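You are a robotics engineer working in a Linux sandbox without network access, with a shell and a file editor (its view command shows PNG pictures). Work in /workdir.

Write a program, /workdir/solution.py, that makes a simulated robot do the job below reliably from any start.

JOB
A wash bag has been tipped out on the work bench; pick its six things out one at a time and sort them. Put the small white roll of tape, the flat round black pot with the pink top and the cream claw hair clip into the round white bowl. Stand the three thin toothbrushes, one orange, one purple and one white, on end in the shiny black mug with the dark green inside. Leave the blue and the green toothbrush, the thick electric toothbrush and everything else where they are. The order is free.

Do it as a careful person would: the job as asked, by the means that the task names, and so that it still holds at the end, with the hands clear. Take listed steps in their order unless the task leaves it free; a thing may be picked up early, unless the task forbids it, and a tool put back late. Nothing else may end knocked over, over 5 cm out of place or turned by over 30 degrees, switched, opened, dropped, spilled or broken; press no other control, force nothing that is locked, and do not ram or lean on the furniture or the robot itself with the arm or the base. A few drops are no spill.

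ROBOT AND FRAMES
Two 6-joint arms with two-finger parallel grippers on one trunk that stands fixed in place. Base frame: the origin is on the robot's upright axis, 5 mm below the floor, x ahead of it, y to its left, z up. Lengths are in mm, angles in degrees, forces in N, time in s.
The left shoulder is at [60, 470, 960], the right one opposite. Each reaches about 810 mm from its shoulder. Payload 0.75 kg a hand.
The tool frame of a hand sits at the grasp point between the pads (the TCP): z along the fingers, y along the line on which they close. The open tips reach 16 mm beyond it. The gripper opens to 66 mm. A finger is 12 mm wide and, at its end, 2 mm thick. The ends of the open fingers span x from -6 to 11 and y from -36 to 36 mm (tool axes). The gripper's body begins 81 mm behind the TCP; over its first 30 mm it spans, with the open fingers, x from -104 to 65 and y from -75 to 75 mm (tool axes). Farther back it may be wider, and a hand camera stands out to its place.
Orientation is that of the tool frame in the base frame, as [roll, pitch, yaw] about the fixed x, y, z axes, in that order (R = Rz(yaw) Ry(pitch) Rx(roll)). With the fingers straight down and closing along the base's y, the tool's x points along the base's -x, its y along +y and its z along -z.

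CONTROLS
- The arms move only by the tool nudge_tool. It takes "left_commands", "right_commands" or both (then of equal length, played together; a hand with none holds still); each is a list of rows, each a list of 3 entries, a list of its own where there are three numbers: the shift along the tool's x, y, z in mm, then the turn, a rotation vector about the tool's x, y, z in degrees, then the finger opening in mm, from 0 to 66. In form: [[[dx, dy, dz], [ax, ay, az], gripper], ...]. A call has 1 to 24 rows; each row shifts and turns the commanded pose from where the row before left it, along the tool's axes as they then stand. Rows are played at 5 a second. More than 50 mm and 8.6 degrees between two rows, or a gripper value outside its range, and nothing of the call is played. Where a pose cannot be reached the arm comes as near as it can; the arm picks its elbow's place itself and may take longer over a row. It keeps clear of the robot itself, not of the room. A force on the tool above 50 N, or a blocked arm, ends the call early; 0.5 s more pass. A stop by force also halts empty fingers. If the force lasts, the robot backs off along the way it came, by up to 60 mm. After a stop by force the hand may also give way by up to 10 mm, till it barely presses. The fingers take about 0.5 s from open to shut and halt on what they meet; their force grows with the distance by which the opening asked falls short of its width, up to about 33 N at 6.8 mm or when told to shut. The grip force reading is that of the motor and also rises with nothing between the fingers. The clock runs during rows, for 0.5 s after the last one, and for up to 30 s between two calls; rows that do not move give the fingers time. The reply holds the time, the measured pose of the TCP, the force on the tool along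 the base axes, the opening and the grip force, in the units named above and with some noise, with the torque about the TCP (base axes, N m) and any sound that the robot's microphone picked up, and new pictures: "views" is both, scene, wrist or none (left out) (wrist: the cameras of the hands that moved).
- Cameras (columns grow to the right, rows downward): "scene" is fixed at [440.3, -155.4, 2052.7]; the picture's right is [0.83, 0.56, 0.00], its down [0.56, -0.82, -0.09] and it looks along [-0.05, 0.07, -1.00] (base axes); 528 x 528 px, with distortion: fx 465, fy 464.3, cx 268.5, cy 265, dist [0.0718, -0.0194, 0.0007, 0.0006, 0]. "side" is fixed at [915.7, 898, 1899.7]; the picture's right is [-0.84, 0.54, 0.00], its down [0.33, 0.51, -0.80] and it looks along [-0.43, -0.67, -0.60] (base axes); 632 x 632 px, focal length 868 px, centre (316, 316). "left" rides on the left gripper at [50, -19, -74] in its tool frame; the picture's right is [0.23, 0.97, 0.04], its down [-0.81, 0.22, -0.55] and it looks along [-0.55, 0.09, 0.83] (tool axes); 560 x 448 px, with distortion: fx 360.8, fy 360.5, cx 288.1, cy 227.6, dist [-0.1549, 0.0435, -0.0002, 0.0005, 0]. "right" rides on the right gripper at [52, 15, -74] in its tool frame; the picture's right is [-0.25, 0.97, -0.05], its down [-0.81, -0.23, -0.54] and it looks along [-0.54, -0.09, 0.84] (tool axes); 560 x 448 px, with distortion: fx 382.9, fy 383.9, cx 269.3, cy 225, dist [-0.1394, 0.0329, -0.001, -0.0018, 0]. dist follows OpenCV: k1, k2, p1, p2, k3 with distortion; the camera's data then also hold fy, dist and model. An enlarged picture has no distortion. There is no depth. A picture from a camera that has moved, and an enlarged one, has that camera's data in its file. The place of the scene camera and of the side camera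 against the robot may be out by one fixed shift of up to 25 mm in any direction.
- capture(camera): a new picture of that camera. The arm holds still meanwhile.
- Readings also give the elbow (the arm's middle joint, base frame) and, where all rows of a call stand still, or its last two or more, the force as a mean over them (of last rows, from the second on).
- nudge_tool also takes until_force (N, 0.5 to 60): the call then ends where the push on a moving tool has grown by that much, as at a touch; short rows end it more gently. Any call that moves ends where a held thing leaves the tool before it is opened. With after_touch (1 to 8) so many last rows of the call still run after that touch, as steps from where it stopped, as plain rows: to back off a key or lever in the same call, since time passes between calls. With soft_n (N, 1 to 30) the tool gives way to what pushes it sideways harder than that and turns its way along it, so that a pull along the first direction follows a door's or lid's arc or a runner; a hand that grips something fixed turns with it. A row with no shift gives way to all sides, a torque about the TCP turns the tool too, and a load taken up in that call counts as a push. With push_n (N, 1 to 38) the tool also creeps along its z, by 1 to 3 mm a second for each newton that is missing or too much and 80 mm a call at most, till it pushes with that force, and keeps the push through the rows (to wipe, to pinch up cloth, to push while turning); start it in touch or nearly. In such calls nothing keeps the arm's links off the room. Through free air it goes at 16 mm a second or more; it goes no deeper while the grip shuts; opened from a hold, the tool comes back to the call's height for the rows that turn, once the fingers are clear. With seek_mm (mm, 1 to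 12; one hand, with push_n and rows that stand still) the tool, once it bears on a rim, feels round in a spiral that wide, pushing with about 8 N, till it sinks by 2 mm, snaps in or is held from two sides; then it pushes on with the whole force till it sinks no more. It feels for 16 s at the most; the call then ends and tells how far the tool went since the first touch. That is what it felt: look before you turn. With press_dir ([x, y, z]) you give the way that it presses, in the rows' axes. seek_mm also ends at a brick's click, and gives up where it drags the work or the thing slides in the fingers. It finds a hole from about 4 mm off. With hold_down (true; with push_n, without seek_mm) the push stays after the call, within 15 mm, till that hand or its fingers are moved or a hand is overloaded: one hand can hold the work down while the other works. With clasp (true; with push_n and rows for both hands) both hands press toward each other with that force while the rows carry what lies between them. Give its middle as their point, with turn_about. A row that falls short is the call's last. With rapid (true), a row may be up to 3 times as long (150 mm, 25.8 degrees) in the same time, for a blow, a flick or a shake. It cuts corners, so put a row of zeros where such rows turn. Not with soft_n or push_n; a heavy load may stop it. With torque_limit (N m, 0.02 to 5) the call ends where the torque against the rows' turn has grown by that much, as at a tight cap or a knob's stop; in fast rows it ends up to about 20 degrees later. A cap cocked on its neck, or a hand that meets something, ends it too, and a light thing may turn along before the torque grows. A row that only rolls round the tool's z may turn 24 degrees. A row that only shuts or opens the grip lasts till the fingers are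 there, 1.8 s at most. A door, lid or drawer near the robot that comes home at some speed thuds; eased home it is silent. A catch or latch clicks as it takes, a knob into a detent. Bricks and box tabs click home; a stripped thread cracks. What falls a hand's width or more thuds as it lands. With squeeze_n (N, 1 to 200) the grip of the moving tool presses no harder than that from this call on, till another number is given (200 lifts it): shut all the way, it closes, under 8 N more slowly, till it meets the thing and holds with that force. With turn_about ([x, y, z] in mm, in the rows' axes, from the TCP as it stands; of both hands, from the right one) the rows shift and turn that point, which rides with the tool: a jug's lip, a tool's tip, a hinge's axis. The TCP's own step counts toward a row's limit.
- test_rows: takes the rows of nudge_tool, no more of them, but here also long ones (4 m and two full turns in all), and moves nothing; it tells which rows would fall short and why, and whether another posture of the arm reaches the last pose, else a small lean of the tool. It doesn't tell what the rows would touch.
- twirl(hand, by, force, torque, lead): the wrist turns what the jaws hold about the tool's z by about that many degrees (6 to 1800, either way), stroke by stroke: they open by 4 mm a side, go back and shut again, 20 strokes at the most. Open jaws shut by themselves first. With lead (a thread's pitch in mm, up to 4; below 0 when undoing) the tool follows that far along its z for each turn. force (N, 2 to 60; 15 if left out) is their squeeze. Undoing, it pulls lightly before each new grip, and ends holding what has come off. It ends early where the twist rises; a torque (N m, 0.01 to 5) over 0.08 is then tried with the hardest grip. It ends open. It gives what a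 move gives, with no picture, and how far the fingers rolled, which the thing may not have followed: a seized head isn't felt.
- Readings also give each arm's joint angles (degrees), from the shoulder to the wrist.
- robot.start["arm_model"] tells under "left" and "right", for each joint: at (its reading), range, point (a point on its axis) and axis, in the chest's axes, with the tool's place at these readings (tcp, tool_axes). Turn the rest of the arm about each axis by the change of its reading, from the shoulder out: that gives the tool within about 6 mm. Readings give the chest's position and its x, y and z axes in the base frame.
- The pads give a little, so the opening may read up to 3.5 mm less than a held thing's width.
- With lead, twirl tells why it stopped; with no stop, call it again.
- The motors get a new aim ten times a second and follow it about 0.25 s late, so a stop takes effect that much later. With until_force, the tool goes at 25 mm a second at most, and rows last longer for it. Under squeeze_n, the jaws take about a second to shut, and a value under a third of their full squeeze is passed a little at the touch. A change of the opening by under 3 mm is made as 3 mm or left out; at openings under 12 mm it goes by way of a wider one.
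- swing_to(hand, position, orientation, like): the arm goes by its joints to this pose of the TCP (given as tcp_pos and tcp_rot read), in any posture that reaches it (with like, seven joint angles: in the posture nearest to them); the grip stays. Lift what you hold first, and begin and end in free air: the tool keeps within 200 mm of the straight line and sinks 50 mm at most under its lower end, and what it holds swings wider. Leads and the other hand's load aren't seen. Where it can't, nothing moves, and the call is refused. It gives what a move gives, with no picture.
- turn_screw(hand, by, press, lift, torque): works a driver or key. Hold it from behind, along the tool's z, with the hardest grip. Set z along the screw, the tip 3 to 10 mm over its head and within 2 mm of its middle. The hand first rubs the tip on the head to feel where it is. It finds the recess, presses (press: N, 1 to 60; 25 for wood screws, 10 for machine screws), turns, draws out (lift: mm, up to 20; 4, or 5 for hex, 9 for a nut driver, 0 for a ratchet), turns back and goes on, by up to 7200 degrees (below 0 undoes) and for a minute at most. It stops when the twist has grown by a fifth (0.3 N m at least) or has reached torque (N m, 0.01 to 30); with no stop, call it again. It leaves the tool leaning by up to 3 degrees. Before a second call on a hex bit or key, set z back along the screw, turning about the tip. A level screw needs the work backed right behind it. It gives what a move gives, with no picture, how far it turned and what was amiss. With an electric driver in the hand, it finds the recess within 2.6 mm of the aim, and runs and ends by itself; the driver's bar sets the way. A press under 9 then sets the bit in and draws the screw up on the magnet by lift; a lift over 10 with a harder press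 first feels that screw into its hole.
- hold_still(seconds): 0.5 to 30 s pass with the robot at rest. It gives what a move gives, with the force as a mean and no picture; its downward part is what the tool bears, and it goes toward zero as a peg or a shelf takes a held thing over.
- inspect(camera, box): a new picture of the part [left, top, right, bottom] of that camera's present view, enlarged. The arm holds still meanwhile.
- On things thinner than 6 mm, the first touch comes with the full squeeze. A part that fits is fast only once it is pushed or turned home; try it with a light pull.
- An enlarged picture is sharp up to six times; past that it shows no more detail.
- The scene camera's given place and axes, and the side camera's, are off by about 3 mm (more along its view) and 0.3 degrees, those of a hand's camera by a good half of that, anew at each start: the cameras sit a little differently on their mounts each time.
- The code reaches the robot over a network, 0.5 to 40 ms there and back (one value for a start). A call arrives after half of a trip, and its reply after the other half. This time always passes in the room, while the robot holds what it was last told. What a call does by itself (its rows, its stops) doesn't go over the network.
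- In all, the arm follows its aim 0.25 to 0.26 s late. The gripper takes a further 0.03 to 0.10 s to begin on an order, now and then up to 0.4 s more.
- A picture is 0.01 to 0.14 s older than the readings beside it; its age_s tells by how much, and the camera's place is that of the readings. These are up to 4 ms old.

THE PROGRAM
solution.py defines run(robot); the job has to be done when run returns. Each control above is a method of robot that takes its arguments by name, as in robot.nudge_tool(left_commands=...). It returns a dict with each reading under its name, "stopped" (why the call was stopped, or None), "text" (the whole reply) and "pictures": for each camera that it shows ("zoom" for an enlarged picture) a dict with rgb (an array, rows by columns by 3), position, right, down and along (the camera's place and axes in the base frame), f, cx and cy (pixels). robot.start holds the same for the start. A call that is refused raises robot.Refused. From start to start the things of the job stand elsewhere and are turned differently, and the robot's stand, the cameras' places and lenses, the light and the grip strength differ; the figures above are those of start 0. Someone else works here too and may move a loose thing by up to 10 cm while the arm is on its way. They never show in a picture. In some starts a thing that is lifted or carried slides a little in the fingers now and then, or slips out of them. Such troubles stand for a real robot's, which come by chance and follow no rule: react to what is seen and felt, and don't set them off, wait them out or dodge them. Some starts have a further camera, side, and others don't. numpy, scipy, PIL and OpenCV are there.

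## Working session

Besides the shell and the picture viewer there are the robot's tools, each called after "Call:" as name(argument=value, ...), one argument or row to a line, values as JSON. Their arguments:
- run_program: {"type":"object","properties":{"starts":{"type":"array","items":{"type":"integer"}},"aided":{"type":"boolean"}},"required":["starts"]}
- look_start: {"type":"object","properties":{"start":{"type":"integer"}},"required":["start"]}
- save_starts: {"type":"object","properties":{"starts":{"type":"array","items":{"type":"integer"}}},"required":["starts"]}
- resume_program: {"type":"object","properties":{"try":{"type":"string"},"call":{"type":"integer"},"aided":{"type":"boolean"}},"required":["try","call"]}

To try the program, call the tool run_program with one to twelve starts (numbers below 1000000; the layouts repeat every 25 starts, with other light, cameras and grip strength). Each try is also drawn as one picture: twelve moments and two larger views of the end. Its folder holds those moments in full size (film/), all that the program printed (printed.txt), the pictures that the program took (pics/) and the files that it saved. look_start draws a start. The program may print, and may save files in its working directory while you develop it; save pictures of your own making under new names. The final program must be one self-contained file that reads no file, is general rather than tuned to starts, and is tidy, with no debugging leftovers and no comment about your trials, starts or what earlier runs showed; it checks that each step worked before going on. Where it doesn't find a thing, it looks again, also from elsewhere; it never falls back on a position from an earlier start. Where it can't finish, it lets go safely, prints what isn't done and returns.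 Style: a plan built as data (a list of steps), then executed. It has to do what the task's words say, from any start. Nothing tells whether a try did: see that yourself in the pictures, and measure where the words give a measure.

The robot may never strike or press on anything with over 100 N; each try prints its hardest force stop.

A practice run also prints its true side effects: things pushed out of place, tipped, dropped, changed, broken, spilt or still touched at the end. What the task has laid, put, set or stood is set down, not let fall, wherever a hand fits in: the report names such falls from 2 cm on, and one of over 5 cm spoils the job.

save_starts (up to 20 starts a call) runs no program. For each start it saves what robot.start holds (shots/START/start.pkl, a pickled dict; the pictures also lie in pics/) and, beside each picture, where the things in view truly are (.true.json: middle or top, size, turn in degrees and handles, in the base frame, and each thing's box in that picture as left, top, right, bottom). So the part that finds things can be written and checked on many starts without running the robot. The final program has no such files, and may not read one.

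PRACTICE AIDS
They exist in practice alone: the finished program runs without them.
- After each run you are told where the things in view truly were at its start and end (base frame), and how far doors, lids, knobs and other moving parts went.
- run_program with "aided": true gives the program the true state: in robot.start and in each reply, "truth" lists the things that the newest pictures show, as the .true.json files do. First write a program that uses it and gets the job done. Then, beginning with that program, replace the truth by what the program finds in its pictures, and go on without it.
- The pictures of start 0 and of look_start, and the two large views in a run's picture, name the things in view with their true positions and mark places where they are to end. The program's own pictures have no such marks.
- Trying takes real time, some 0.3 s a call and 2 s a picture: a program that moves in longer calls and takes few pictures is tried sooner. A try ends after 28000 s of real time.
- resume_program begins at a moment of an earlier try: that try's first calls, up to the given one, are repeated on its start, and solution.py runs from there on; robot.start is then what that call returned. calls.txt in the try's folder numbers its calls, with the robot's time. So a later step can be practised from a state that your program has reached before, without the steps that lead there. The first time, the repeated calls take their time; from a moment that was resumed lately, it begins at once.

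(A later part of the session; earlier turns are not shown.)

```bash
cd /workdir && cat dev/p1_*.py dev/p2_*.py
```

```text
from dataclasses import astuple, dataclass, replace

import cv2
import numpy as np
from scipy.ndimage import binary_fill_holes, map_coordinates, maximum
from scipy.optimize import least_squares, minimize
from scipy.spatial.transform import Rotation

# ------------------------------------------------------------------ geometry
# Poses are 4x4 matrices in mm; most helpers also take stacks of them.

X, Y, Z = np.eye(3)


def pose(position=(0, 0, 0), rotation=np.eye(3)):
    position, rotation = np.asarray(position, float), np.asarray(rotation, float)
    out = np.zeros(np.broadcast_shapes(position.shape[:-1], rotation.shape[:-2]) + (4, 4))
    out[..., :3, :3], out[..., :3, 3], out[..., 3, 3] = rotation, position, 1
    return out


def turn(axis, degrees):
    """Pure rotation(s) about a unit axis."""
    angle, cross = np.radians(degrees)[..., None, None], np.cross(np.eye(3), axis)
    return pose(rotation=np.eye(3) + np.sin(angle) * cross + (1 - np.cos(angle)) * (cross @ cross))


def apply(frame, points):
    return points @ np.swapaxes(frame[..., :3, :3], -1, -2) + frame[..., None, :3, 3]


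def difference(new, old):
    """Shift (mm) and rotation vector (rad) from one pose to another, in base axes."""
    rotation = Rotation.from_matrix(new[..., :3, :3] @ np.swapaxes(old[..., :3, :3], -1, -2))
    return np.concatenate([new[..., :3, 3] - old[..., :3, 3], rotation.as_rotvec()], axis=-1)


def displaced(frame, change):
    return pose(frame[:3, 3] + change[:3], Rotation.from_rotvec(change[3:]).as_matrix() @ frame[:3, :3])


def combinations(*values):
    """Every combination of the given values, as one flat array per argument."""
    return [grid.ravel() for grid in np.meshgrid(*values, indexing='ij')]


def ramp(value, zero, one):
    return np.clip((value - zero) / (one - zero), 0, 1)


def climb(score, steps):
    """The offsets near zero at which a score is highest, searched with the given first steps."""
    simplex = np.vstack([np.zeros(len(steps)), np.eye(len(steps))])
    options = {'initial_simplex': simplex, 'xatol': 0.05, 'fatol': np.inf, 'maxfev': 300}
    return minimize(lambda x: -score(x * steps), simplex[0], method='Nelder-Mead', options=options).x * steps


def circle(radius, z=0.0, count=48):
    angle = np.linspace(0, 2 * np.pi, count, endpoint=False)
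    return np.c_[radius * np.cos(angle), radius * np.sin(angle), np.full(count, z)]


# ---------------------------------------------------------------- kinematics
# Joints (degrees): waist, shoulder, elbow, forearm roll, wrist pitch, wrist roll.

SHOULDERS = {'left': np.array([60.0, 470, 960]), 'right': np.array([60.0, -470, 960])}
UPPER_ARM, FOREARM, HAND, UPPER_ARM_BEND = 305.85, 300.0, 199.7, 11.23
PAD = np.array([2.4, 0, 12])  # where the fingertips pinch, in the tool frame
JOINT_AXES = (Z, Y, Y, Z, Y, Z)
LINK_LENGTHS = (0, UPPER_ARM, FOREARM, 0, HAND, 0)
JOINT_LOW = np.array([-100, -60, 38, -120, 15, -168])
JOINT_HIGH = np.array([100, 66, 160, 120, 118, 168])


def link_frames(shoulder, joints):
    """The frame at the far end of each link; the last is the tool's."""
    angles = np.asarray(joints, float) + [0, UPPER_ARM_BEND, -UPPER_ARM_BEND, 0, 0, 0]
    frames = [pose(shoulder)]
    for i, (axis, length) in enumerate(zip(JOINT_AXES, LINK_LENGTHS)):
        frames.append(frames[-1] @ turn(axis, angles[..., i]) @ pose(length * Z))
    return frames[1:]


def forward(shoulder, joints):
    return link_frames(shoulder, joints)[-1]


def inverse(shoulder, tool):
    """Joints for tool pose(s), elbow up and wrist bent forward; NaN where out of reach."""
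    wrist = tool[..., :3, 3] - HAND * tool[..., :3, 2] - shoulder
    span = np.linalg.norm(wrist, axis=-1)
    with np.errstate(invalid='ignore'):
        rise = np.arccos((UPPER_ARM ** 2 + span ** 2 - FOREARM ** 2) / (2 * UPPER_ARM * span))
        fold = np.arccos((span ** 2 - UPPER_ARM ** 2 - FOREARM ** 2) / (2 * UPPER_ARM * FOREARM))
    waist = np.degrees(np.arctan2(wrist[..., 1], wrist[..., 0]))
    lean = np.degrees(np.arctan2(np.hypot(wrist[..., 0], wrist[..., 1]), wrist[..., 2]) - rise)
    forearm = turn(Z, waist) @ turn(Y, np.nan_to_num(lean + np.degrees(fold)))
    rest = np.swapaxes(forearm, -1, -2) @ tool
    return np.stack([waist, lean - UPPER_ARM_BEND, np.degrees(fold) + UPPER_ARM_BEND,
                     np.degrees(np.arctan2(rest[..., 1, 2], rest[..., 0, 2])),
                     np.degrees(np.arccos(np.clip(rest[..., 2, 2], -1, 1))),
                     np.degrees(np.arctan2(rest[..., 2, 1], -rest[..., 2, 0]))], axis=-1)


def shifted(joints, shift, point=PAD):
    """Joints that shift a point of the tool frame.

    The elbow sticks and would make the shoulder reverse, so it stays nearly still and the tool is
    allowed to nod a little instead.
    """
    def frame(angles):
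        return forward(np.zeros(3), angles) @ pose(point)

    target = pose(shift) @ frame(joints)
    weights = np.array([1, 1, 1, 5, 5, 5])
    reluctance = np.diag([0.003, 0.003, 0.5, 0.003, 0.003, 0.003])
    result = np.array(joints, float)
    for _ in range(5):
        slope = 100 * difference(frame(result + np.eye(6) / 100), frame(result)) * weights
        miss = np.r_[difference(target, frame(result)) * weights, reluctance @ (joints - result)]
        result += np.linalg.lstsq(np.vstack([slope.T, reluctance]), miss, rcond=None)[0]
    return result


# ------------------------------------------------------------------- cameras

WORK_AREA = ((190, -660), (790, 540))
EDGE_RANGE = (200, 420)
LEVEL_RANGE = (800, 940)


@dataclass
class Picture:
    """A picture with its lens data and its camera's pose (x right, y down, z along the view)."""
    data: dict
    frame: np.ndarray
    hidden: np.ndarray = None

    @classmethod
    def of(cls, data):
        axes = Rotation.from_matrix(np.array([data['right'], data['down'], data['along']]).T)
        return cls(data, pose(data['position'], axes.as_matrix()))

    @property
    def eye(self):
        return self.frame[:3, 3]

    def project(self, points):
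        local = (points - self.eye).astype(np.float32) @ self.frame[:3, :3].astype(np.float32)
        depth = np.maximum(local[..., 2], 1)
        x, y = local[..., 0] / depth, local[..., 1] / depth
        r2 = np.minimum(x * x + y * y, 1.8)
        if self.data.get('dist') is not None:
            k1, k2, p1, p2, k3 = map(float, self.data['dist'])
            gain = 1 + r2 * (k1 + r2 * (k2 + r2 * k3))
            x, y = (x * gain + 2 * p1 * x * y + p2 * (r2 + 2 * x * x),
                    y * gain + 2 * p2 * x * y + p1 * (r2 + 2 * y * y))
        pixels = np.stack([self.data['cx'] - 0.5 + self.data['f'] * x,
                           self.data['cy'] - 0.5 + self.data.get('fy', self.data['f']) * y], axis=-1)
        return pixels.astype(np.float32)

    def cells(self, points):
        """Fractional row and column at which points in space appear."""
        return self.project(points)[..., ::-1]

    def colours_at(self, points):
        """Colours at a 2-D array of points, and which of the points are in view."""
        pixels, rgb = self.project(points), self.data['rgb']
        column, row = pixels[..., 0], pixels[..., 1]
        seen = (column >= 0) & (row >= 0) & (column <= rgb.shape[1] - 1) & (row <= rgb.shape[0] - 1)
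        if self.hidden is not None:
            seen &= cv2.remap(self.hidden, pixels, None, cv2.INTER_NEAREST) == 0
        return cv2.remap(rgb, pixels, None, cv2.INTER_LINEAR, borderMode=cv2.BORDER_REPLICATE), seen



def blur(image, sigma):
    """Gaussian blur; wide ones are done on a shrunken copy."""
    image = np.asarray(image, np.float32)
    shrink = int(sigma // 3)
    if shrink < 2:
        return cv2.GaussianBlur(image, (0, 0), sigma)
    small = cv2.resize(image, None, fx=1 / shrink, fy=1 / shrink, interpolation=cv2.INTER_AREA)
    return cv2.resize(cv2.GaussianBlur(small, (0, 0), sigma / shrink), image.shape[1::-1])


def local_mean(image, mask, sigma):
    """Blur that takes in the masked cells only; it fades to zero far from them."""
    weight = mask.astype(np.float32).reshape(mask.shape + (1,) * (image.ndim - 2))
    return blur(image * weight, sigma) / np.maximum(blur(mask, sigma).reshape(weight.shape), 0.02)


def shrunk(mask, cells):
    kernel = cv2.getStructuringElement(cv2.MORPH_ELLIPSE, (2 * cells + 1,) * 2)
    return cv2.erode(mask.astype(np.uint8), kernel) > 0


def grown(mask, cells):
    return ~shrunk(~mask, cells)


def paint(canvas, corners, value):
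    """Fill the convex hull of some (row, column) points."""
    hull = cv2.convexHull(np.round(corners.reshape(-1, 2)[:, ::-1].clip(-2000, 3000) * 16).astype(np.int32))
    cv2.fillConvexPoly(canvas, hull, value, shift=4)


class TopView:
    """Pictures from one eye laid flat on the bench top: rows run along x, columns along y."""

    def __init__(self, pictures, level, area, cell=1.0):
        self.eye, self.level, self.cell = pictures[0].eye, level, cell
        self.corner = np.array(area[0], float)
        x, y = np.meshgrid(*(np.arange(low, high, cell) for low, high in zip(*area)), indexing='ij')
        self.points = np.stack([x, y, np.full(x.shape, level)], axis=-1)
        self.logs = np.zeros(self.points.shape, np.float32)
        self.seen = np.zeros(x.shape, bool)
        for picture in pictures:
            colours, seen = picture.colours_at(self.points)
            logs = np.log(colours.astype(np.float32) + 8)
            shared = seen & self.seen
            if shared.sum() > 100:
                logs += np.median((self.logs - logs)[shared], axis=0)
            np.copyto(self.logs, logs, where=seen[..., None])
            self.seen |= seen

    def cells(self, points):
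        """Fractional row and column at which points in space appear."""
        stretch = (self.eye[2] - self.level) / np.maximum(self.eye[2] - points[..., 2:], 1)
        return (self.eye[:2] + (points[..., :2] - self.eye[:2]) * stretch - self.corner) / self.cell

    def point(self, cell, height):
        """The point at a height above the bench that appears at a cell."""
        flat = self.corner + np.asarray(cell) * self.cell
        return np.r_[flat + (self.eye[:2] - flat) * height / (self.eye[2] - self.level), self.level + height]

    def sample(self, layer, points):
        """A layer's values where the points appear; zero outside the view."""
        return map_coordinates(layer, np.moveaxis(self.cells(points), -1, 0), np.float32, order=1)

    def grain(self, wood, size=1):
        """The wood's pattern at a scale of some cells, with the light and the contrast evened out."""
        light = self.logs.mean(axis=-1)
        band = (local_mean(light, wood, 0.9 * size) - local_mean(light, wood, 3.5 * size)) * wood
        return band / np.sqrt(local_mean(band ** 2, wood, 10 * size) + 0.004 ** 2)


class BenchView(TopView):
    """A top view in which the bench, its bare wood and the colours of the things are told apart.

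    Colours are taken relative to the wood nearby, which cancels the light's tint and strength.
    """

    def __init__(self, pictures, level, bench=None):
        super().__init__(pictures, level, WORK_AREA)
        logs = local_mean(self.logs, self.seen, 0.7)
        rough = blur(np.abs(logs - local_mean(logs, self.seen, 2)).max(axis=-1) * self.seen, 1.5)
        tone = logs @ np.array([[1, -1, 0], [0, 1, -1], [1 / 3] * 3], np.float32).T
        likely = self.seen & (self.points[..., 0] > EDGE_RANGE[1]) & (np.abs(self.points[..., 1]) < 500)
        smooth = self.seen & (rough < 0.015 + 2.5 * np.median(rough[likely]))
        tone -= np.median(tone[likely][::7], axis=0)
        self.bench = self.beyond_edge(ramp(self.unlike_wood(tone), 2.0, 1.0)) if bench is None else bench
        for tolerance, reach in ((1.4, 60), (1.0, 25)):
            wood = smooth & self.bench & (self.unlike_wood(tone) < tolerance)
            tone -= local_mean(tone, shrunk(wood, 2), reach)
        self.wood = smooth & self.bench & (self.unlike_wood(tone) < 1.2)
        red, yellow, light = np.moveaxis(tone, -1, 0)
        warmth, hue = 0.55 * red + 0.83 * yellow, 0.83 * red - 0.55 * yellow
        self.colours = {
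            'white': ramp(warmth, -0.08, -0.24) * ramp(warmth, -0.85, -0.65) * ramp(np.abs(hue), 0.3, 0.18)
            * ramp(light, -0.3, 0.0),
            'bristle': ramp(red, -0.05, -0.17) * ramp(yellow, -0.05, -0.2),
            'cream': ramp(red, -0.02, -0.11) * ramp(yellow, 0.15, 0.0) * ramp(warmth, -0.6, -0.4)
            * ramp(light, -0.3, 0.0),
            'orange': ramp(red, 0.03, 0.14) * ramp(yellow, 0.08, 0.28) * ramp(light, -0.9, -0.6),
            'purple': ramp(yellow, -0.15, -0.5) * ramp(hue, 0.1, 0.3) * ramp(red, 0.6, 0.4),
            'pink': ramp(red, 0.35, 0.7) * ramp(yellow, -0.15, -0.4),
            'yellow': ramp(yellow, 0.1, 0.25) * ramp(red, -0.35, -0.2),
            'dark': ramp(light, -0.4, -0.9) * ramp(warmth, 0.1, -0.05) * ramp(np.abs(yellow + 0.2), 0.6, 0.4),
            'grey': ramp(light, 0.25, -0.05) * ramp(red, -0.5, -0.35) * ramp(warmth, 0.0, -0.1),
        }
        handles = np.maximum(self.colours['orange'], self.colours['purple'])
        self.ground = np.maximum((self.unlike_wood(tone) < 1.5) | ~self.bench, handles)
        self.grains = {cell: self.grain(self.wood, cell) for cell in (1, 2)}

    @staticmethod
    def unlike_wood(tone):
        """About one at the limit of what grain and shadows do to the wood's tone."""
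        spread = np.array([[0.5, 0.87, 0], [0.87, -0.5, 0], [0, 0, 1]]) / [[0.14], [0.065], [0.75]]
        return np.linalg.norm(tone @ spread.T.astype(np.float32), axis=-1)

    def beyond_edge(self, woody):
        """The cells beyond the straight line that best parts the floor from the wood."""
        woody, inner = blur(woody, 3), shrunk(self.seen, 8)
        step = np.gradient(woody, axis=0) * inner
        offset, slope = combinations(np.arange(*EDGE_RANGE, 2), np.arange(-0.35, 0.35, 0.005))
        y = np.arange(-600, 600, 20)
        lines = np.stack(np.broadcast_arrays(offset[:, None] + slope[:, None] * y, y, self.level), axis=-1)
        best = self.sample(step, lines).sum(axis=1).argmax()
        return self.points[..., 0] > offset[best] + slope[best] * self.points[..., 1]
```

```bash
cd /workdir && cat dev/p3_*.py dev/p4_*.py
```

```text
# -------------------------------------------------------------------- things

@dataclass(frozen=True)
class Hold:
    """Where a thing may be pinched, in its own frame."""
    x: float
    tip: float  # least height of any part of the fingers
    width: float
    play: float  # on each side, as the fingers come down
    cost: float = 0.0
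    pad: float = 0.0  # least height of the point that pinches


@dataclass(frozen=True)
class Shape:
    """A thing lying on one of its faces, with the origin in the middle of its underside.

    The pieces are (colour, corners); each is convex and spans two outlines with equally many corners.
    Round shapes have no yaws to tell apart.
    """
    pieces: list
    holds: tuple = ()
    yaws: range = ()


def drum(lower, upper):
    """A round piece between two (radius, height) rings."""
    return np.array([circle(*lower), circle(*upper)])


def disc(radius, height):
    return drum((0, height), (radius, height))


def bar(*ends):
    """A piece along x between two (x, half width, bottom, top) sections."""
    return np.array([[[x, y, z] for y in np.linspace(-half, half, 5) for z in (low, high)]
                     for x, half, low, high in ends])


def rib(x, half, *ends):
    """A 4 mm thick strip across x between two (y, z) points."""
    along = np.subtract(*ends)
    across = 2 * np.array([0, along[1], -along[0]]) / np.linalg.norm(along)
    return np.array([[np.r_[x + dx, end] + side * across for dx in (-half, 0, half) for side in (-1, 1)]
                     for end in ends])


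def tipped(pieces, roll):
    """The same pieces rolled onto another face."""
    corners = apply(turn(X, roll), np.vstack([piece.reshape(-1, 3) for _, piece in pieces]))
    frame = pose(-corners.min(axis=0) - np.ptp(corners, axis=0) * (0.5, 0.5, 0)) @ turn(X, roll)
    return [(colour, apply(frame, piece)) for colour, piece in pieces]


def pot_shapes():
    body, holds = [('dark', disc(27.5, 0)), ('dark', drum((27.5, 0), (27.5, 17)))], (Hold(0, 3, 55, 7),)
    return [Shape(body + [(top, disc(22.5, 18.7))], holds) for top in ('pink', None)]


def tape_shapes():
    """One face shows the wide core, the other only a small hole."""
    roll = [('white', drum((21, 0), (20.5, 16.5))), ('white', disc(20.5, 16.5))]
    flat = [Shape(roll + [('grey', disc(core, 16.5))], (Hold(0, 4, 42, 7), Hold(0, 8, 42, 7, 1))) for core in (10, 3)]
    return flat + [Shape(tipped(roll, 90), (Hold(0, 18, 16.5, 9),), range(0, 180, 15))]


def brush_shapes(colour):
    """The head points along x. The holds with little play are for brushes that lie close together."""
    sections = [(-92, 4, 1, 8), (-39, 7, 0, 9.5), (20, 6, 0, 9), (58, 2.7, 1, 6)]
    head = bar((60, 6, 0, 6), (92, 6, 0, 6)), bar((65, 5, 5, 15), (92, 5, 5, 15))
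    pieces = [(colour, bar(*ends)) for ends in zip(sections, sections[1:])] + [('bristle', piece) for piece in head]
    holds = (Hold(-22, 2, 13.5, 6.5, 0.6), Hold(5, 2, 12.5, 6.5, 0.1), Hold(20, 2, 12, 6.5), Hold(32, 2, 10, 6.5, 0.4),
             Hold(-60, 2, 11.5, 4, 3), Hold(20, 2, 12, 3.5, 1.2), Hold(48, 1, 7, 4, 2.5))
    return [Shape(pieces, holds, range(0, 360, 6))]


def clip_shapes():
    """Held high on its wings, and over a tooth of each jaw: a fingertip between two teeth would jam."""
    half = [rib(0, 27.5, (1.2, 23.5), (5.8, 23.5)), rib(0, 13.5, (4, 24.5), (12, 38.5))]
    for x in (-21, -5, 11, 27):
        half += [rib(x, 2, (4, 22.5), (17, 14.5)), rib(x, 2, (17, 14.5), (-6.5, 2))]
    pieces = [('cream', piece * (side, side, 1)) for piece in half for side in (-1, 1)]
    return [Shape(pieces, tuple(Hold(x, 20, 26, 15, pad=33) for x in (-7, 7)), range(0, 180, 15)),
            Shape(tipped(pieces, 101), (Hold(0, 6, 40, 8),), range(0, 360, 15))]


BRUSHES = ('orange toothbrush', 'purple toothbrush', 'white toothbrush')
CONTAINERS = ('bowl', 'mug')
# The first shape of each thing is its usual one.
SHAPES = {
    'bowl': [Shape([('white', drum((46, 0), (75, 61.5)))])],
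    'mug': [Shape([(None, drum((39, 0), (46.5, 100))), ('dark', drum((45, 100), (46.5, 100)))])],
    'pot': pot_shapes(),
    'tape': tape_shapes(),
    **{name: brush_shapes(name.split()[0]) for name in BRUSHES},
    'clip': clip_shapes(),
}
SCALE_RANGE = (0.82, 1.22)
FLOOR = 4  # height of the bowl's and the mug's floor


@dataclass
class Thing:
    name: str
    shape: Shape
    frame: np.ndarray
    scale: float = 1.0

    @property
    def place(self):
        return self.frame[:3, 3]

    @property
    def radius(self):
        return self.scale * max(piece[..., 0].max() for _, piece in self.shape.pieces)

    @property
    def height(self):
        return self.scale * max(piece[..., 2].max() for _, piece in self.shape.pieces)

    @property
    def colours(self):
        return {colour for colour, _ in self.shape.pieces if colour}

    def pieces(self):
        return [(colour, apply(self.frame, piece * self.scale)) for colour, piece in self.shape.pieces]

    def cloud(self, spacing=2):
        """Points along the edges of the pieces."""
        return np.vstack([np.linspace(*piece, int(np.abs(piece[1] - piece[0]).max() / spacing) + 2).reshape(-1, 3)
                          for _, piece in self.pieces()])

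    def at(self, frame):
        return replace(self, frame=frame)

    def nudged(self, dx, dy, yaw=0.0, growth=0.0):
        frame = displaced(self.frame, np.array([dx, dy, 0, 0, 0, np.radians(yaw)]))
        return replace(self, frame=frame, scale=float(np.clip(self.scale + growth, *SCALE_RANGE)))


def resting(thing, level, others):
    """A round thing raised and tilted so that it rests as low as it can on a level and the others."""
    foot = np.r_[thing.place[:2], level]
    support = np.vstack([circle(thing.radius)] + [other.cloud() - foot for other in others])
    support = support[np.hypot(*support[:, :2].T) < thing.radius + 1]
    slopes = np.transpose(combinations(*[np.linspace(-0.4, 0.4, 17)] * 2))
    heights = np.max(support[:, 2] - slopes @ support[:, :2].T, axis=1)
    best = np.argmin(heights + np.linalg.norm(slopes, axis=1))
    return thing.at(displaced(pose(foot), np.r_[heights[best] * Z, slopes[best, 1], -slopes[best, 0], 0]))


def standing(brush, mug, heading, back, aside, gap, spin):
    """Poses of a brush that stands in the mug and leans toward a heading, up to a gap from the rim.

    Its foot is set back and aside from the middle of the floor, and it is spun about itself.
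    """
    reach = back + np.sqrt(np.maximum((mug.radius - 8 - gap) ** 2 - np.square(aside), 0))
    lean = np.degrees(np.arctan2(reach, mug.height - FLOOR))
    foot = pose(mug.place + FLOOR * Z) @ turn(Z, heading) @ pose(np.stack([-back, aside, 0 * back], axis=-1))
    return foot @ turn(Y, lean - 90) @ turn(X, spin) @ pose((brush.radius, 0, -4.5))


# ------------------------------------------------------------ finding things

GOOD_LIKENESS, POOR_LIKENESS = 0.65, 0.45


def silhouette(view, thing, margin=0):
    """Where a thing shows in a view: the first cell of a window, and a mask for each colour."""
    pieces = [(colour, view.cells(piece.reshape(-1, 3))) for colour, piece in thing.pieces()]
    corners = np.vstack([cells for _, cells in pieces]).clip(-200, 1400)
    first = np.floor(corners.min(axis=0)).astype(int) - margin
    canvas = np.zeros(np.ceil(corners.max(axis=0)).astype(int) + margin + 1 - first, np.uint8)
    labels = {}
    for colour, cells in pieces:
        paint(canvas, cells - first, labels.setdefault(colour, len(labels) + 1))
    return first, {colour: canvas == label for colour, label in labels.items()}


def window(layer, first, shape):
    """A part of a layer, with zeros where it sticks out."""
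    shift = np.float32([[1, 0, -first[1]], [0, 1, -first[0]]])
    return cv2.warpAffine(layer, shift, shape[::-1], flags=cv2.INTER_NEAREST)


def covered(view, things):
    canvas = np.zeros(view.seen.shape, np.uint8)
    for thing in things:
        for _, piece in thing.pieces():
            paint(canvas, view.cells(piece), 1)
    return canvas > 0


def contrast_kernel(mask):
    """Weights that compare a layer's mean on a mask with its mean just around it."""
    halo = grown(mask, 8) & ~binary_fill_holes(grown(mask, 1))
    return (mask / max(mask.sum(), 1) - halo / max(halo.sum(), 1)).astype(np.float32)


class Finder:
    """Looks for things by their colours, in those cells of a bench view that aren't taken."""

    def __init__(self, view, taken):
        self.view, self.free = view, (view.bench & view.seen & ~taken).astype(np.float32)

    def likeness(self, thing):
        """From zero to one: how well a thing's colours show at its pose, and how freely it lies there."""
        first, masks = silhouette(self.view, thing, margin=15)
        whole = np.any(list(masks.values()), axis=0)
        free = window(self.free, first, whole.shape)
        shares = [np.sum(window(self.view.colours[colour], first, whole.shape) * free * contrast_kernel(mask))
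                  / max(free[mask].mean(), 0.7) for colour, mask in masks.items() if colour]
        ground = window(self.view.ground, first, whole.shape)[grown(whole, 14) & ~grown(whole, 6)].mean()
        usual = 1 if thing.shape is SHAPES[thing.name][0] else 0.85 - 0.25 * ramp(abs(thing.scale - 1.02), 0.14, 0.2)
        return usual * np.prod(np.maximum(shares, 0)) ** (1 / len(shares)) * ramp(ground, -0.2, 0.6)

    def cover(self, thing, toll=0.35):
        """The area of its own colours that a thing covers, less a toll on all its area."""
        first, masks = silhouette(self.view, thing)
        return sum((window(self.view.colours[colour], first, mask.shape)[mask] - toll)
                   @ window(self.free, first, mask.shape)[mask] for colour, mask in masks.items() if colour)

    def fitted(self, thing, scale):
        """The thing shifted, turned and, with no scale given, sized to cover its colours; with its likeness first."""
        thing, steps = replace(thing, scale=scale or thing.scale), np.array([3, 3, 4, 0 if scale else 0.05])
        for _ in range(2):
            thing = thing.nudged(*climb(lambda change: self.cover(thing.nudged(*change)), steps))
        return self.likeness(thing), thing

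    def candidates(self, name, shape, count=4):
        """The likeliest rough poses of a thing anywhere on the bench."""
        def halved(image):
            return cv2.resize(image, None, fx=0.5, fy=0.5, interpolation=cv2.INTER_AREA)

        model = Thing(name, shape, pose(np.r_[self.view.eye[:2], self.view.level]))
        trials = [model.nudged(0, 0, yaw) for yaw in shape.yaws]
        trials = trials or [model.nudged(0, 0, 0, growth) for growth in (-0.1, 0, 0.1)]
        layers = {colour: halved(self.view.colours[colour] * self.free) for colour in model.colours}
        scores = []
        for trial in trials:
            shares = [cv2.filter2D(layers[colour], -1, 4 * halved(contrast_kernel(mask)))
                      for colour, mask in silhouette(self.view, trial, margin=9)[1].items() if colour]
            scores.append(np.prod(np.maximum(shares, 0), axis=0))
        best, which = np.max(scores, axis=0) ** (1 / len(layers)), np.argmax(scores, axis=0)
        for _ in range(count):
            cell = np.unravel_index(best.argmax(), best.shape)
            if best[cell] > 0.2:
                place = self.view.point(np.multiply(cell, 2), model.height)
                yield trials[which[cell]].nudged(*(place - model.place)[:2])
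            cv2.circle(best, (int(cell[1]), int(cell[0])), 12, 0, -1)

    def find(self, name, last, lenient):
        """A thing on the bench, where it last was or else anywhere; None if nothing is enough like it.

        A lenient search also takes a poor likeness, and a thing that lies on an unusual face.
        """
        scale = last.scale if last and name in CONTAINERS else None
        if last:
            yaw = np.degrees(np.arctan2(last.frame[1, 0], last.frame[0, 0]))
            score, thing = self.fitted(last.at(pose(np.r_[last.place[:2], self.view.level]) @ turn(Z, yaw)), scale)
            if score > GOOD_LIKENESS:
                return thing
        shapes, least = (SHAPES[name], POOR_LIKENESS) if lenient else (SHAPES[name][:1], GOOD_LIKENESS)
        fits = [self.fitted(guess, scale) for shape in shapes for guess in self.candidates(name, shape)]
        return max(fits + [(least, None)], key=lambda fit: fit[0])[1]

    def in_mug(self, brush, mug):
        """A brush as it leans in the mug."""
        stances = combinations(range(0, 360, 8), (0, 16, 30), (-16, -8, 0, 8, 16))
        return max(map(brush.at, standing(brush, mug, *stances, gap=0, spin=0)), key=lambda one: self.cover(one, 0.15))


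def new_area(views, containers):
    """The area (mm2) in and just around a container's mouth that has changed between two views."""
    radius = int(containers[0].radius * 1.12) + (20 if containers[0].name == 'mug' else -15)
    old, new = (blur(window(view.logs, view.cells(container.place + container.height * Z) - radius, (2 * radius,) * 2), 1)
                for view, container in zip(views, containers))
    new -= np.median((views[1].logs - views[0].logs)[views[0].wood][::9], axis=0)
    nearby = np.ones((7, 7))
    change = np.maximum(new - cv2.dilate(old, nearby), cv2.erode(old, nearby) - new).max(axis=-1)
    return np.sum((change > 0.12) & (np.hypot(*(np.indices(change.shape) - radius)) < radius))


class Edges:
    """Tells how much of a thing's outline runs along edges in some pictures, whatever the colours."""

    def __init__(self, *pictures):
        self.layers = []
        for picture in pictures:
            slopes = np.gradient(blur(np.log(picture.data['rgb'] + 8.0), 1.0), axis=(0, 1))
            seen = shrunk(picture.hidden == 0, 3).astype(np.float32)
            self.layers.append((picture, seen, [np.ascontiguousarray(slope) for slope in slopes]))

    def support(self, thing):
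        """The share of the visible outline that lies on edges, and the share that is visible."""
        thing = replace(thing, shape=Shape([piece for piece in thing.shape.pieces if piece[0]]))
        backed = shown = 1e-6
        for picture, seen, slopes in self.layers:
            first, masks = silhouette(picture, thing, margin=4)
            normal = np.gradient(blur(np.any(list(masks.values()), axis=0), 0.8))
            length = np.hypot(*normal)
            on = length > 0.1
            visible = length[on] * window(seen, first, on.shape)[on] / (length.sum() + 1)
            across = sum(window(slope, first, on.shape)[on] * (part[on] / length[on])[:, None]
                         for slope, part in zip(slopes, normal))
            strength = np.square(across).sum(axis=-1)
            backed, shown = backed + visible @ (strength / (strength + 0.03 ** 2)), shown + visible.sum()
        return backed / shown, shown

    def snapped(self, thing, reach):
        """The thing shifted by up to about that reach onto the edges."""
        def score(shift):
            return self.support(thing.nudged(*shift))[0] - 0.1 * np.sum(np.square(shift)) / reach ** 2

        steps = np.arange(-reach, reach + 0.1, 1.5)
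        rough = max(np.transpose(combinations(steps, steps)), key=score)
        return thing.nudged(*(rough + climb(lambda change: score(rough + change), np.ones(2))))


# ------------------------------------------------------- where the hands are
# The readings are off by millimetres and degrees, and the scene camera by more. All places are
# therefore kept as the scene camera sees them, and a hand finds itself there by the wood's grain.

# The edges of a fingertip as the hand's camera sees them; y counts from the finger's inner face.
FINGERTIP_OUTLINE = np.array([[-8.3, 1.5, 0], [-2.6, 0, 16], [7.4, 0, 16], [7.4, 1.6, 16], [10.2, 9.6, 0]])
# Sections of a finger: z, lowest x, highest x, inner y, outer y.
FINGER_SECTIONS = np.array([[16, -2.6, 7.4, 0, 1.6], [0, -8.3, 10.2, 1, 9.6], [-33, -22, 17, 3, 25],
                            [-55, -32, 28, 4, 29]])
ERROR_SPREAD = np.array([0.8, 0.3, 0.3, 2.5, 2, 2, 12, 12, 14])  # six joints, then the shoulder's place
SIGHTING_SPREAD = np.r_[1, 1, 1, np.radians([0.2] * 3)]
GOOD_MATCH = 0.55


def both_fingers(points, opening):
    return np.array([(points + opening / 2 * Y) * (1, side, 1) for side in (-1, 1)])


def mount_error(pictures, opening):
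    """How far a hand's camera sits from its given place, from the fingertips in pictures in the tool frame."""
    def contrast(errors, lights, width):
        pixels = pictures[0].project(edges - np.asarray(errors)[..., None, None, None, :])
        along = pixels[..., -1:, :, :, :] - pixels[..., :1, :, :, :]
        outward = along[..., ::-1] * [[[-1, 1]], [[1, -1]]] / np.linalg.norm(along, axis=-1, keepdims=True)
        outside, inside = (np.moveaxis(pixels + reach * outward, -1, 0)[::-1] for reach in (width, -width))
        steps = [map_coordinates(light, outside, order=1) - map_coordinates(light, inside, order=1)
                 for light in lights]
        return np.mean(np.tanh(np.divide(steps, 80)) * (2, 1, 0.3, 2), axis=(0, -1, -2, -3))

    corners = both_fingers(FINGERTIP_OUTLINE, opening)
    edges = np.linspace(corners[:, :-1], corners[:, 1:], 12)[1:-1]
    soft, sharp = ([blur(picture.data['rgb'].mean(axis=-1), sigma) for picture in pictures] for sigma in (1.5, 0.8))
    trials = np.transpose(combinations(np.arange(-6, 7.0), np.arange(-6, 7.0), np.arange(-10, 11.0)))
    rough = trials[contrast(trials, soft, 3).argmax()]
    return rough + climb(lambda change: contrast(rough + change, sharp, 1.2), np.full(3, 0.7))


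def finger_pieces(opening):
    """Points that span each finger, with a margin, in the tool frame."""
    corners = np.array([[[x, y, z] for x in (x0 - 2, x1 + 2) for y in (y0 - 2, y1 + 2)]
                        for z, x0, x1, y0, y1 in FINGER_SECTIONS])
    return list(both_fingers(np.linspace(corners[:-1], corners[1:], 12).reshape(-1, 3), opening))


def masked(picture, tool, pieces):
    """A picture with the pixels marked that some convex pieces of a tool hide."""
    hidden = np.zeros(picture.data['rgb'].shape[:2], np.uint8)
    for piece in pieces:
        paint(hidden, picture.cells(apply(tool, piece)), 1)
    return replace(picture, hidden=hidden)


class GrainMatcher:
    """Finds the pose from which a hand's picture shows the same wood grain as the bench view."""

    def __init__(self, bench, picture):
        self.bench, self.picture = bench, picture
        points = bench.points[::8, ::8]
        near = np.linalg.norm(points - picture.eye, axis=-1) < 120 + 1.4 * (picture.eye[2] - bench.level)
        points = points[picture.colours_at(points)[1] & near & bench.wood[::8, ::8]][:, :2]
        self.area = (points.min(axis=0) - 16, points.max(axis=0) + 16) if len(points) > 30 else None

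    def hand_grain(self, frame, cell):
        view = TopView([replace(self.picture, frame=frame)], self.bench.level, self.area, cell)
        logs = blur(view.logs, 0.8)
        slope = np.hypot(cv2.Sobel(logs, -1, 1, 0), cv2.Sobel(logs, -1, 0, 1)).mean(axis=-1) / 8
        smooth = shrunk(view.seen & (slope < 0.05), 3 - cell)
        return view, view.grain(smooth, 1), smooth

    def bench_grain(self, cell, margin=0):
        first = (self.area[0] - self.bench.corner).astype(int) - margin * cell
        shape = tuple((self.area[1] - self.area[0]).astype(int) + 2 * margin * cell)
        return [np.ascontiguousarray(window(layer, first, shape)[::cell, ::cell])
                for layer in (self.bench.grains[cell], self.bench.wood.astype(np.float32))]

    def slid(self, frame, reach):
        """The level shift of a pose, within reach, that matches best; with its score."""
        margin = int(reach // 2)
        _, grain, smooth = self.hand_grain(frame, 2)
        wanted, wood = self.bench_grain(2, margin)
        overlap = cv2.matchTemplate(wood, smooth.astype(np.float32), cv2.TM_CCORR)
        scores = cv2.matchTemplate(wanted, grain, cv2.TM_CCORR) / np.sqrt(np.abs(overlap) + 50)
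        shift = 2 * (np.array(np.unravel_index(scores.argmax(), scores.shape)) - margin)
        return scores.max(), displaced(frame, np.r_[shift, 0, 0, 0, 0])

    def refined(self, frame, cell, rounds):
        """The pose improved on all six axes by Gauss-Newton steps; with its correlation first."""
        wanted, wood = self.bench_grain(cell)
        for _ in range(rounds):
            view, grain, smooth = self.hand_grain(frame, cell)
            used = shrunk(smooth & (wood > 0), 1)
            if used.sum() * cell ** 2 < 1500:
                return 0.0, frame
            slope = np.stack([g[used] for g in np.gradient((grain + wanted) / 2, cell)], axis=-1)
            rays = view.points[used] - view.eye
            slope = np.c_[slope, -np.sum(slope * rays[:, :2], axis=1) / rays[:, 2]]
            slope = np.c_[slope, np.cross(rays, slope)]
            miss = (grain - wanted)[used]
            weighted = slope.T / (1 + miss ** 2)
            curvature = weighted @ slope + np.diag([0.01] * 3 + [100] * 3)
            step = 1.6 * np.linalg.solve(curvature, weighted @ miss)
            frame = displaced(frame, step)
            if np.abs(step[:3]).max() < 0.04 * cell:
                break
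        return np.corrcoef(grain[used], wanted[used])[0, 1], frame

    def search(self, guesses, reach):
        """The best match near any of the guessed poses."""
        if self.area is None:
            return 0.0, guesses[0]
        starts = sorted((self.slid(guess, reach) for guess in guesses), key=lambda start: -start[0])
        best = max((self.refined(frame, 2, 20) for _, frame in starts[:4]), key=lambda match: match[0])
        best = self.refined(self.slid(best[1], 12)[1], 2, 20)
        return self.refined(best[1], 1, 12)


def calibrate(arms, eye, free_scale):
    """Fit each arm's joint offsets and shoulder shift to its sightings.

    A wrong bench level scales all that the scene camera sees about its eye. With free_scale that
    factor is fitted too, taken out of the sightings and returned.
    """
    def rescaled(tools, unknowns):
        return pose(eye + (tools[:, :3, 3] - eye) * (1 + unknowns[-1] * scale_spread), tools[:, :3, :3])

    def misses(unknowns):
        parts = [unknowns]
        for arm, errors in zip(arms, unknowns[:-1].reshape(-1, 9) * ERROR_SPREAD):
            joints, tools = map(np.array, zip(*arm.sightings))
            expected = forward(SHOULDERS[arm.side] + errors[6:], joints + errors[:6])
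            miss = difference(rescaled(tools, unknowns), expected) / SIGHTING_SPREAD
            parts.append(np.ravel(miss / (1 + np.square(miss).sum(axis=1, keepdims=True) / 12) ** 0.3))
        return np.concatenate(parts)

    arms, scale_spread = [arm for arm in arms if arm.sightings], 0.1 * free_scale
    unknowns = least_squares(misses, np.r_[np.ravel([arm.errors / ERROR_SPREAD for arm in arms]), 0]).x
    for arm, errors in zip(arms, unknowns[:-1].reshape(-1, 9) * ERROR_SPREAD):
        joints, tools = map(np.array, zip(*arm.sightings))
        arm.errors, arm.sightings = errors, list(zip(joints, rescaled(tools, unknowns)))
    return 1 + unknowns[-1] * scale_spread
```

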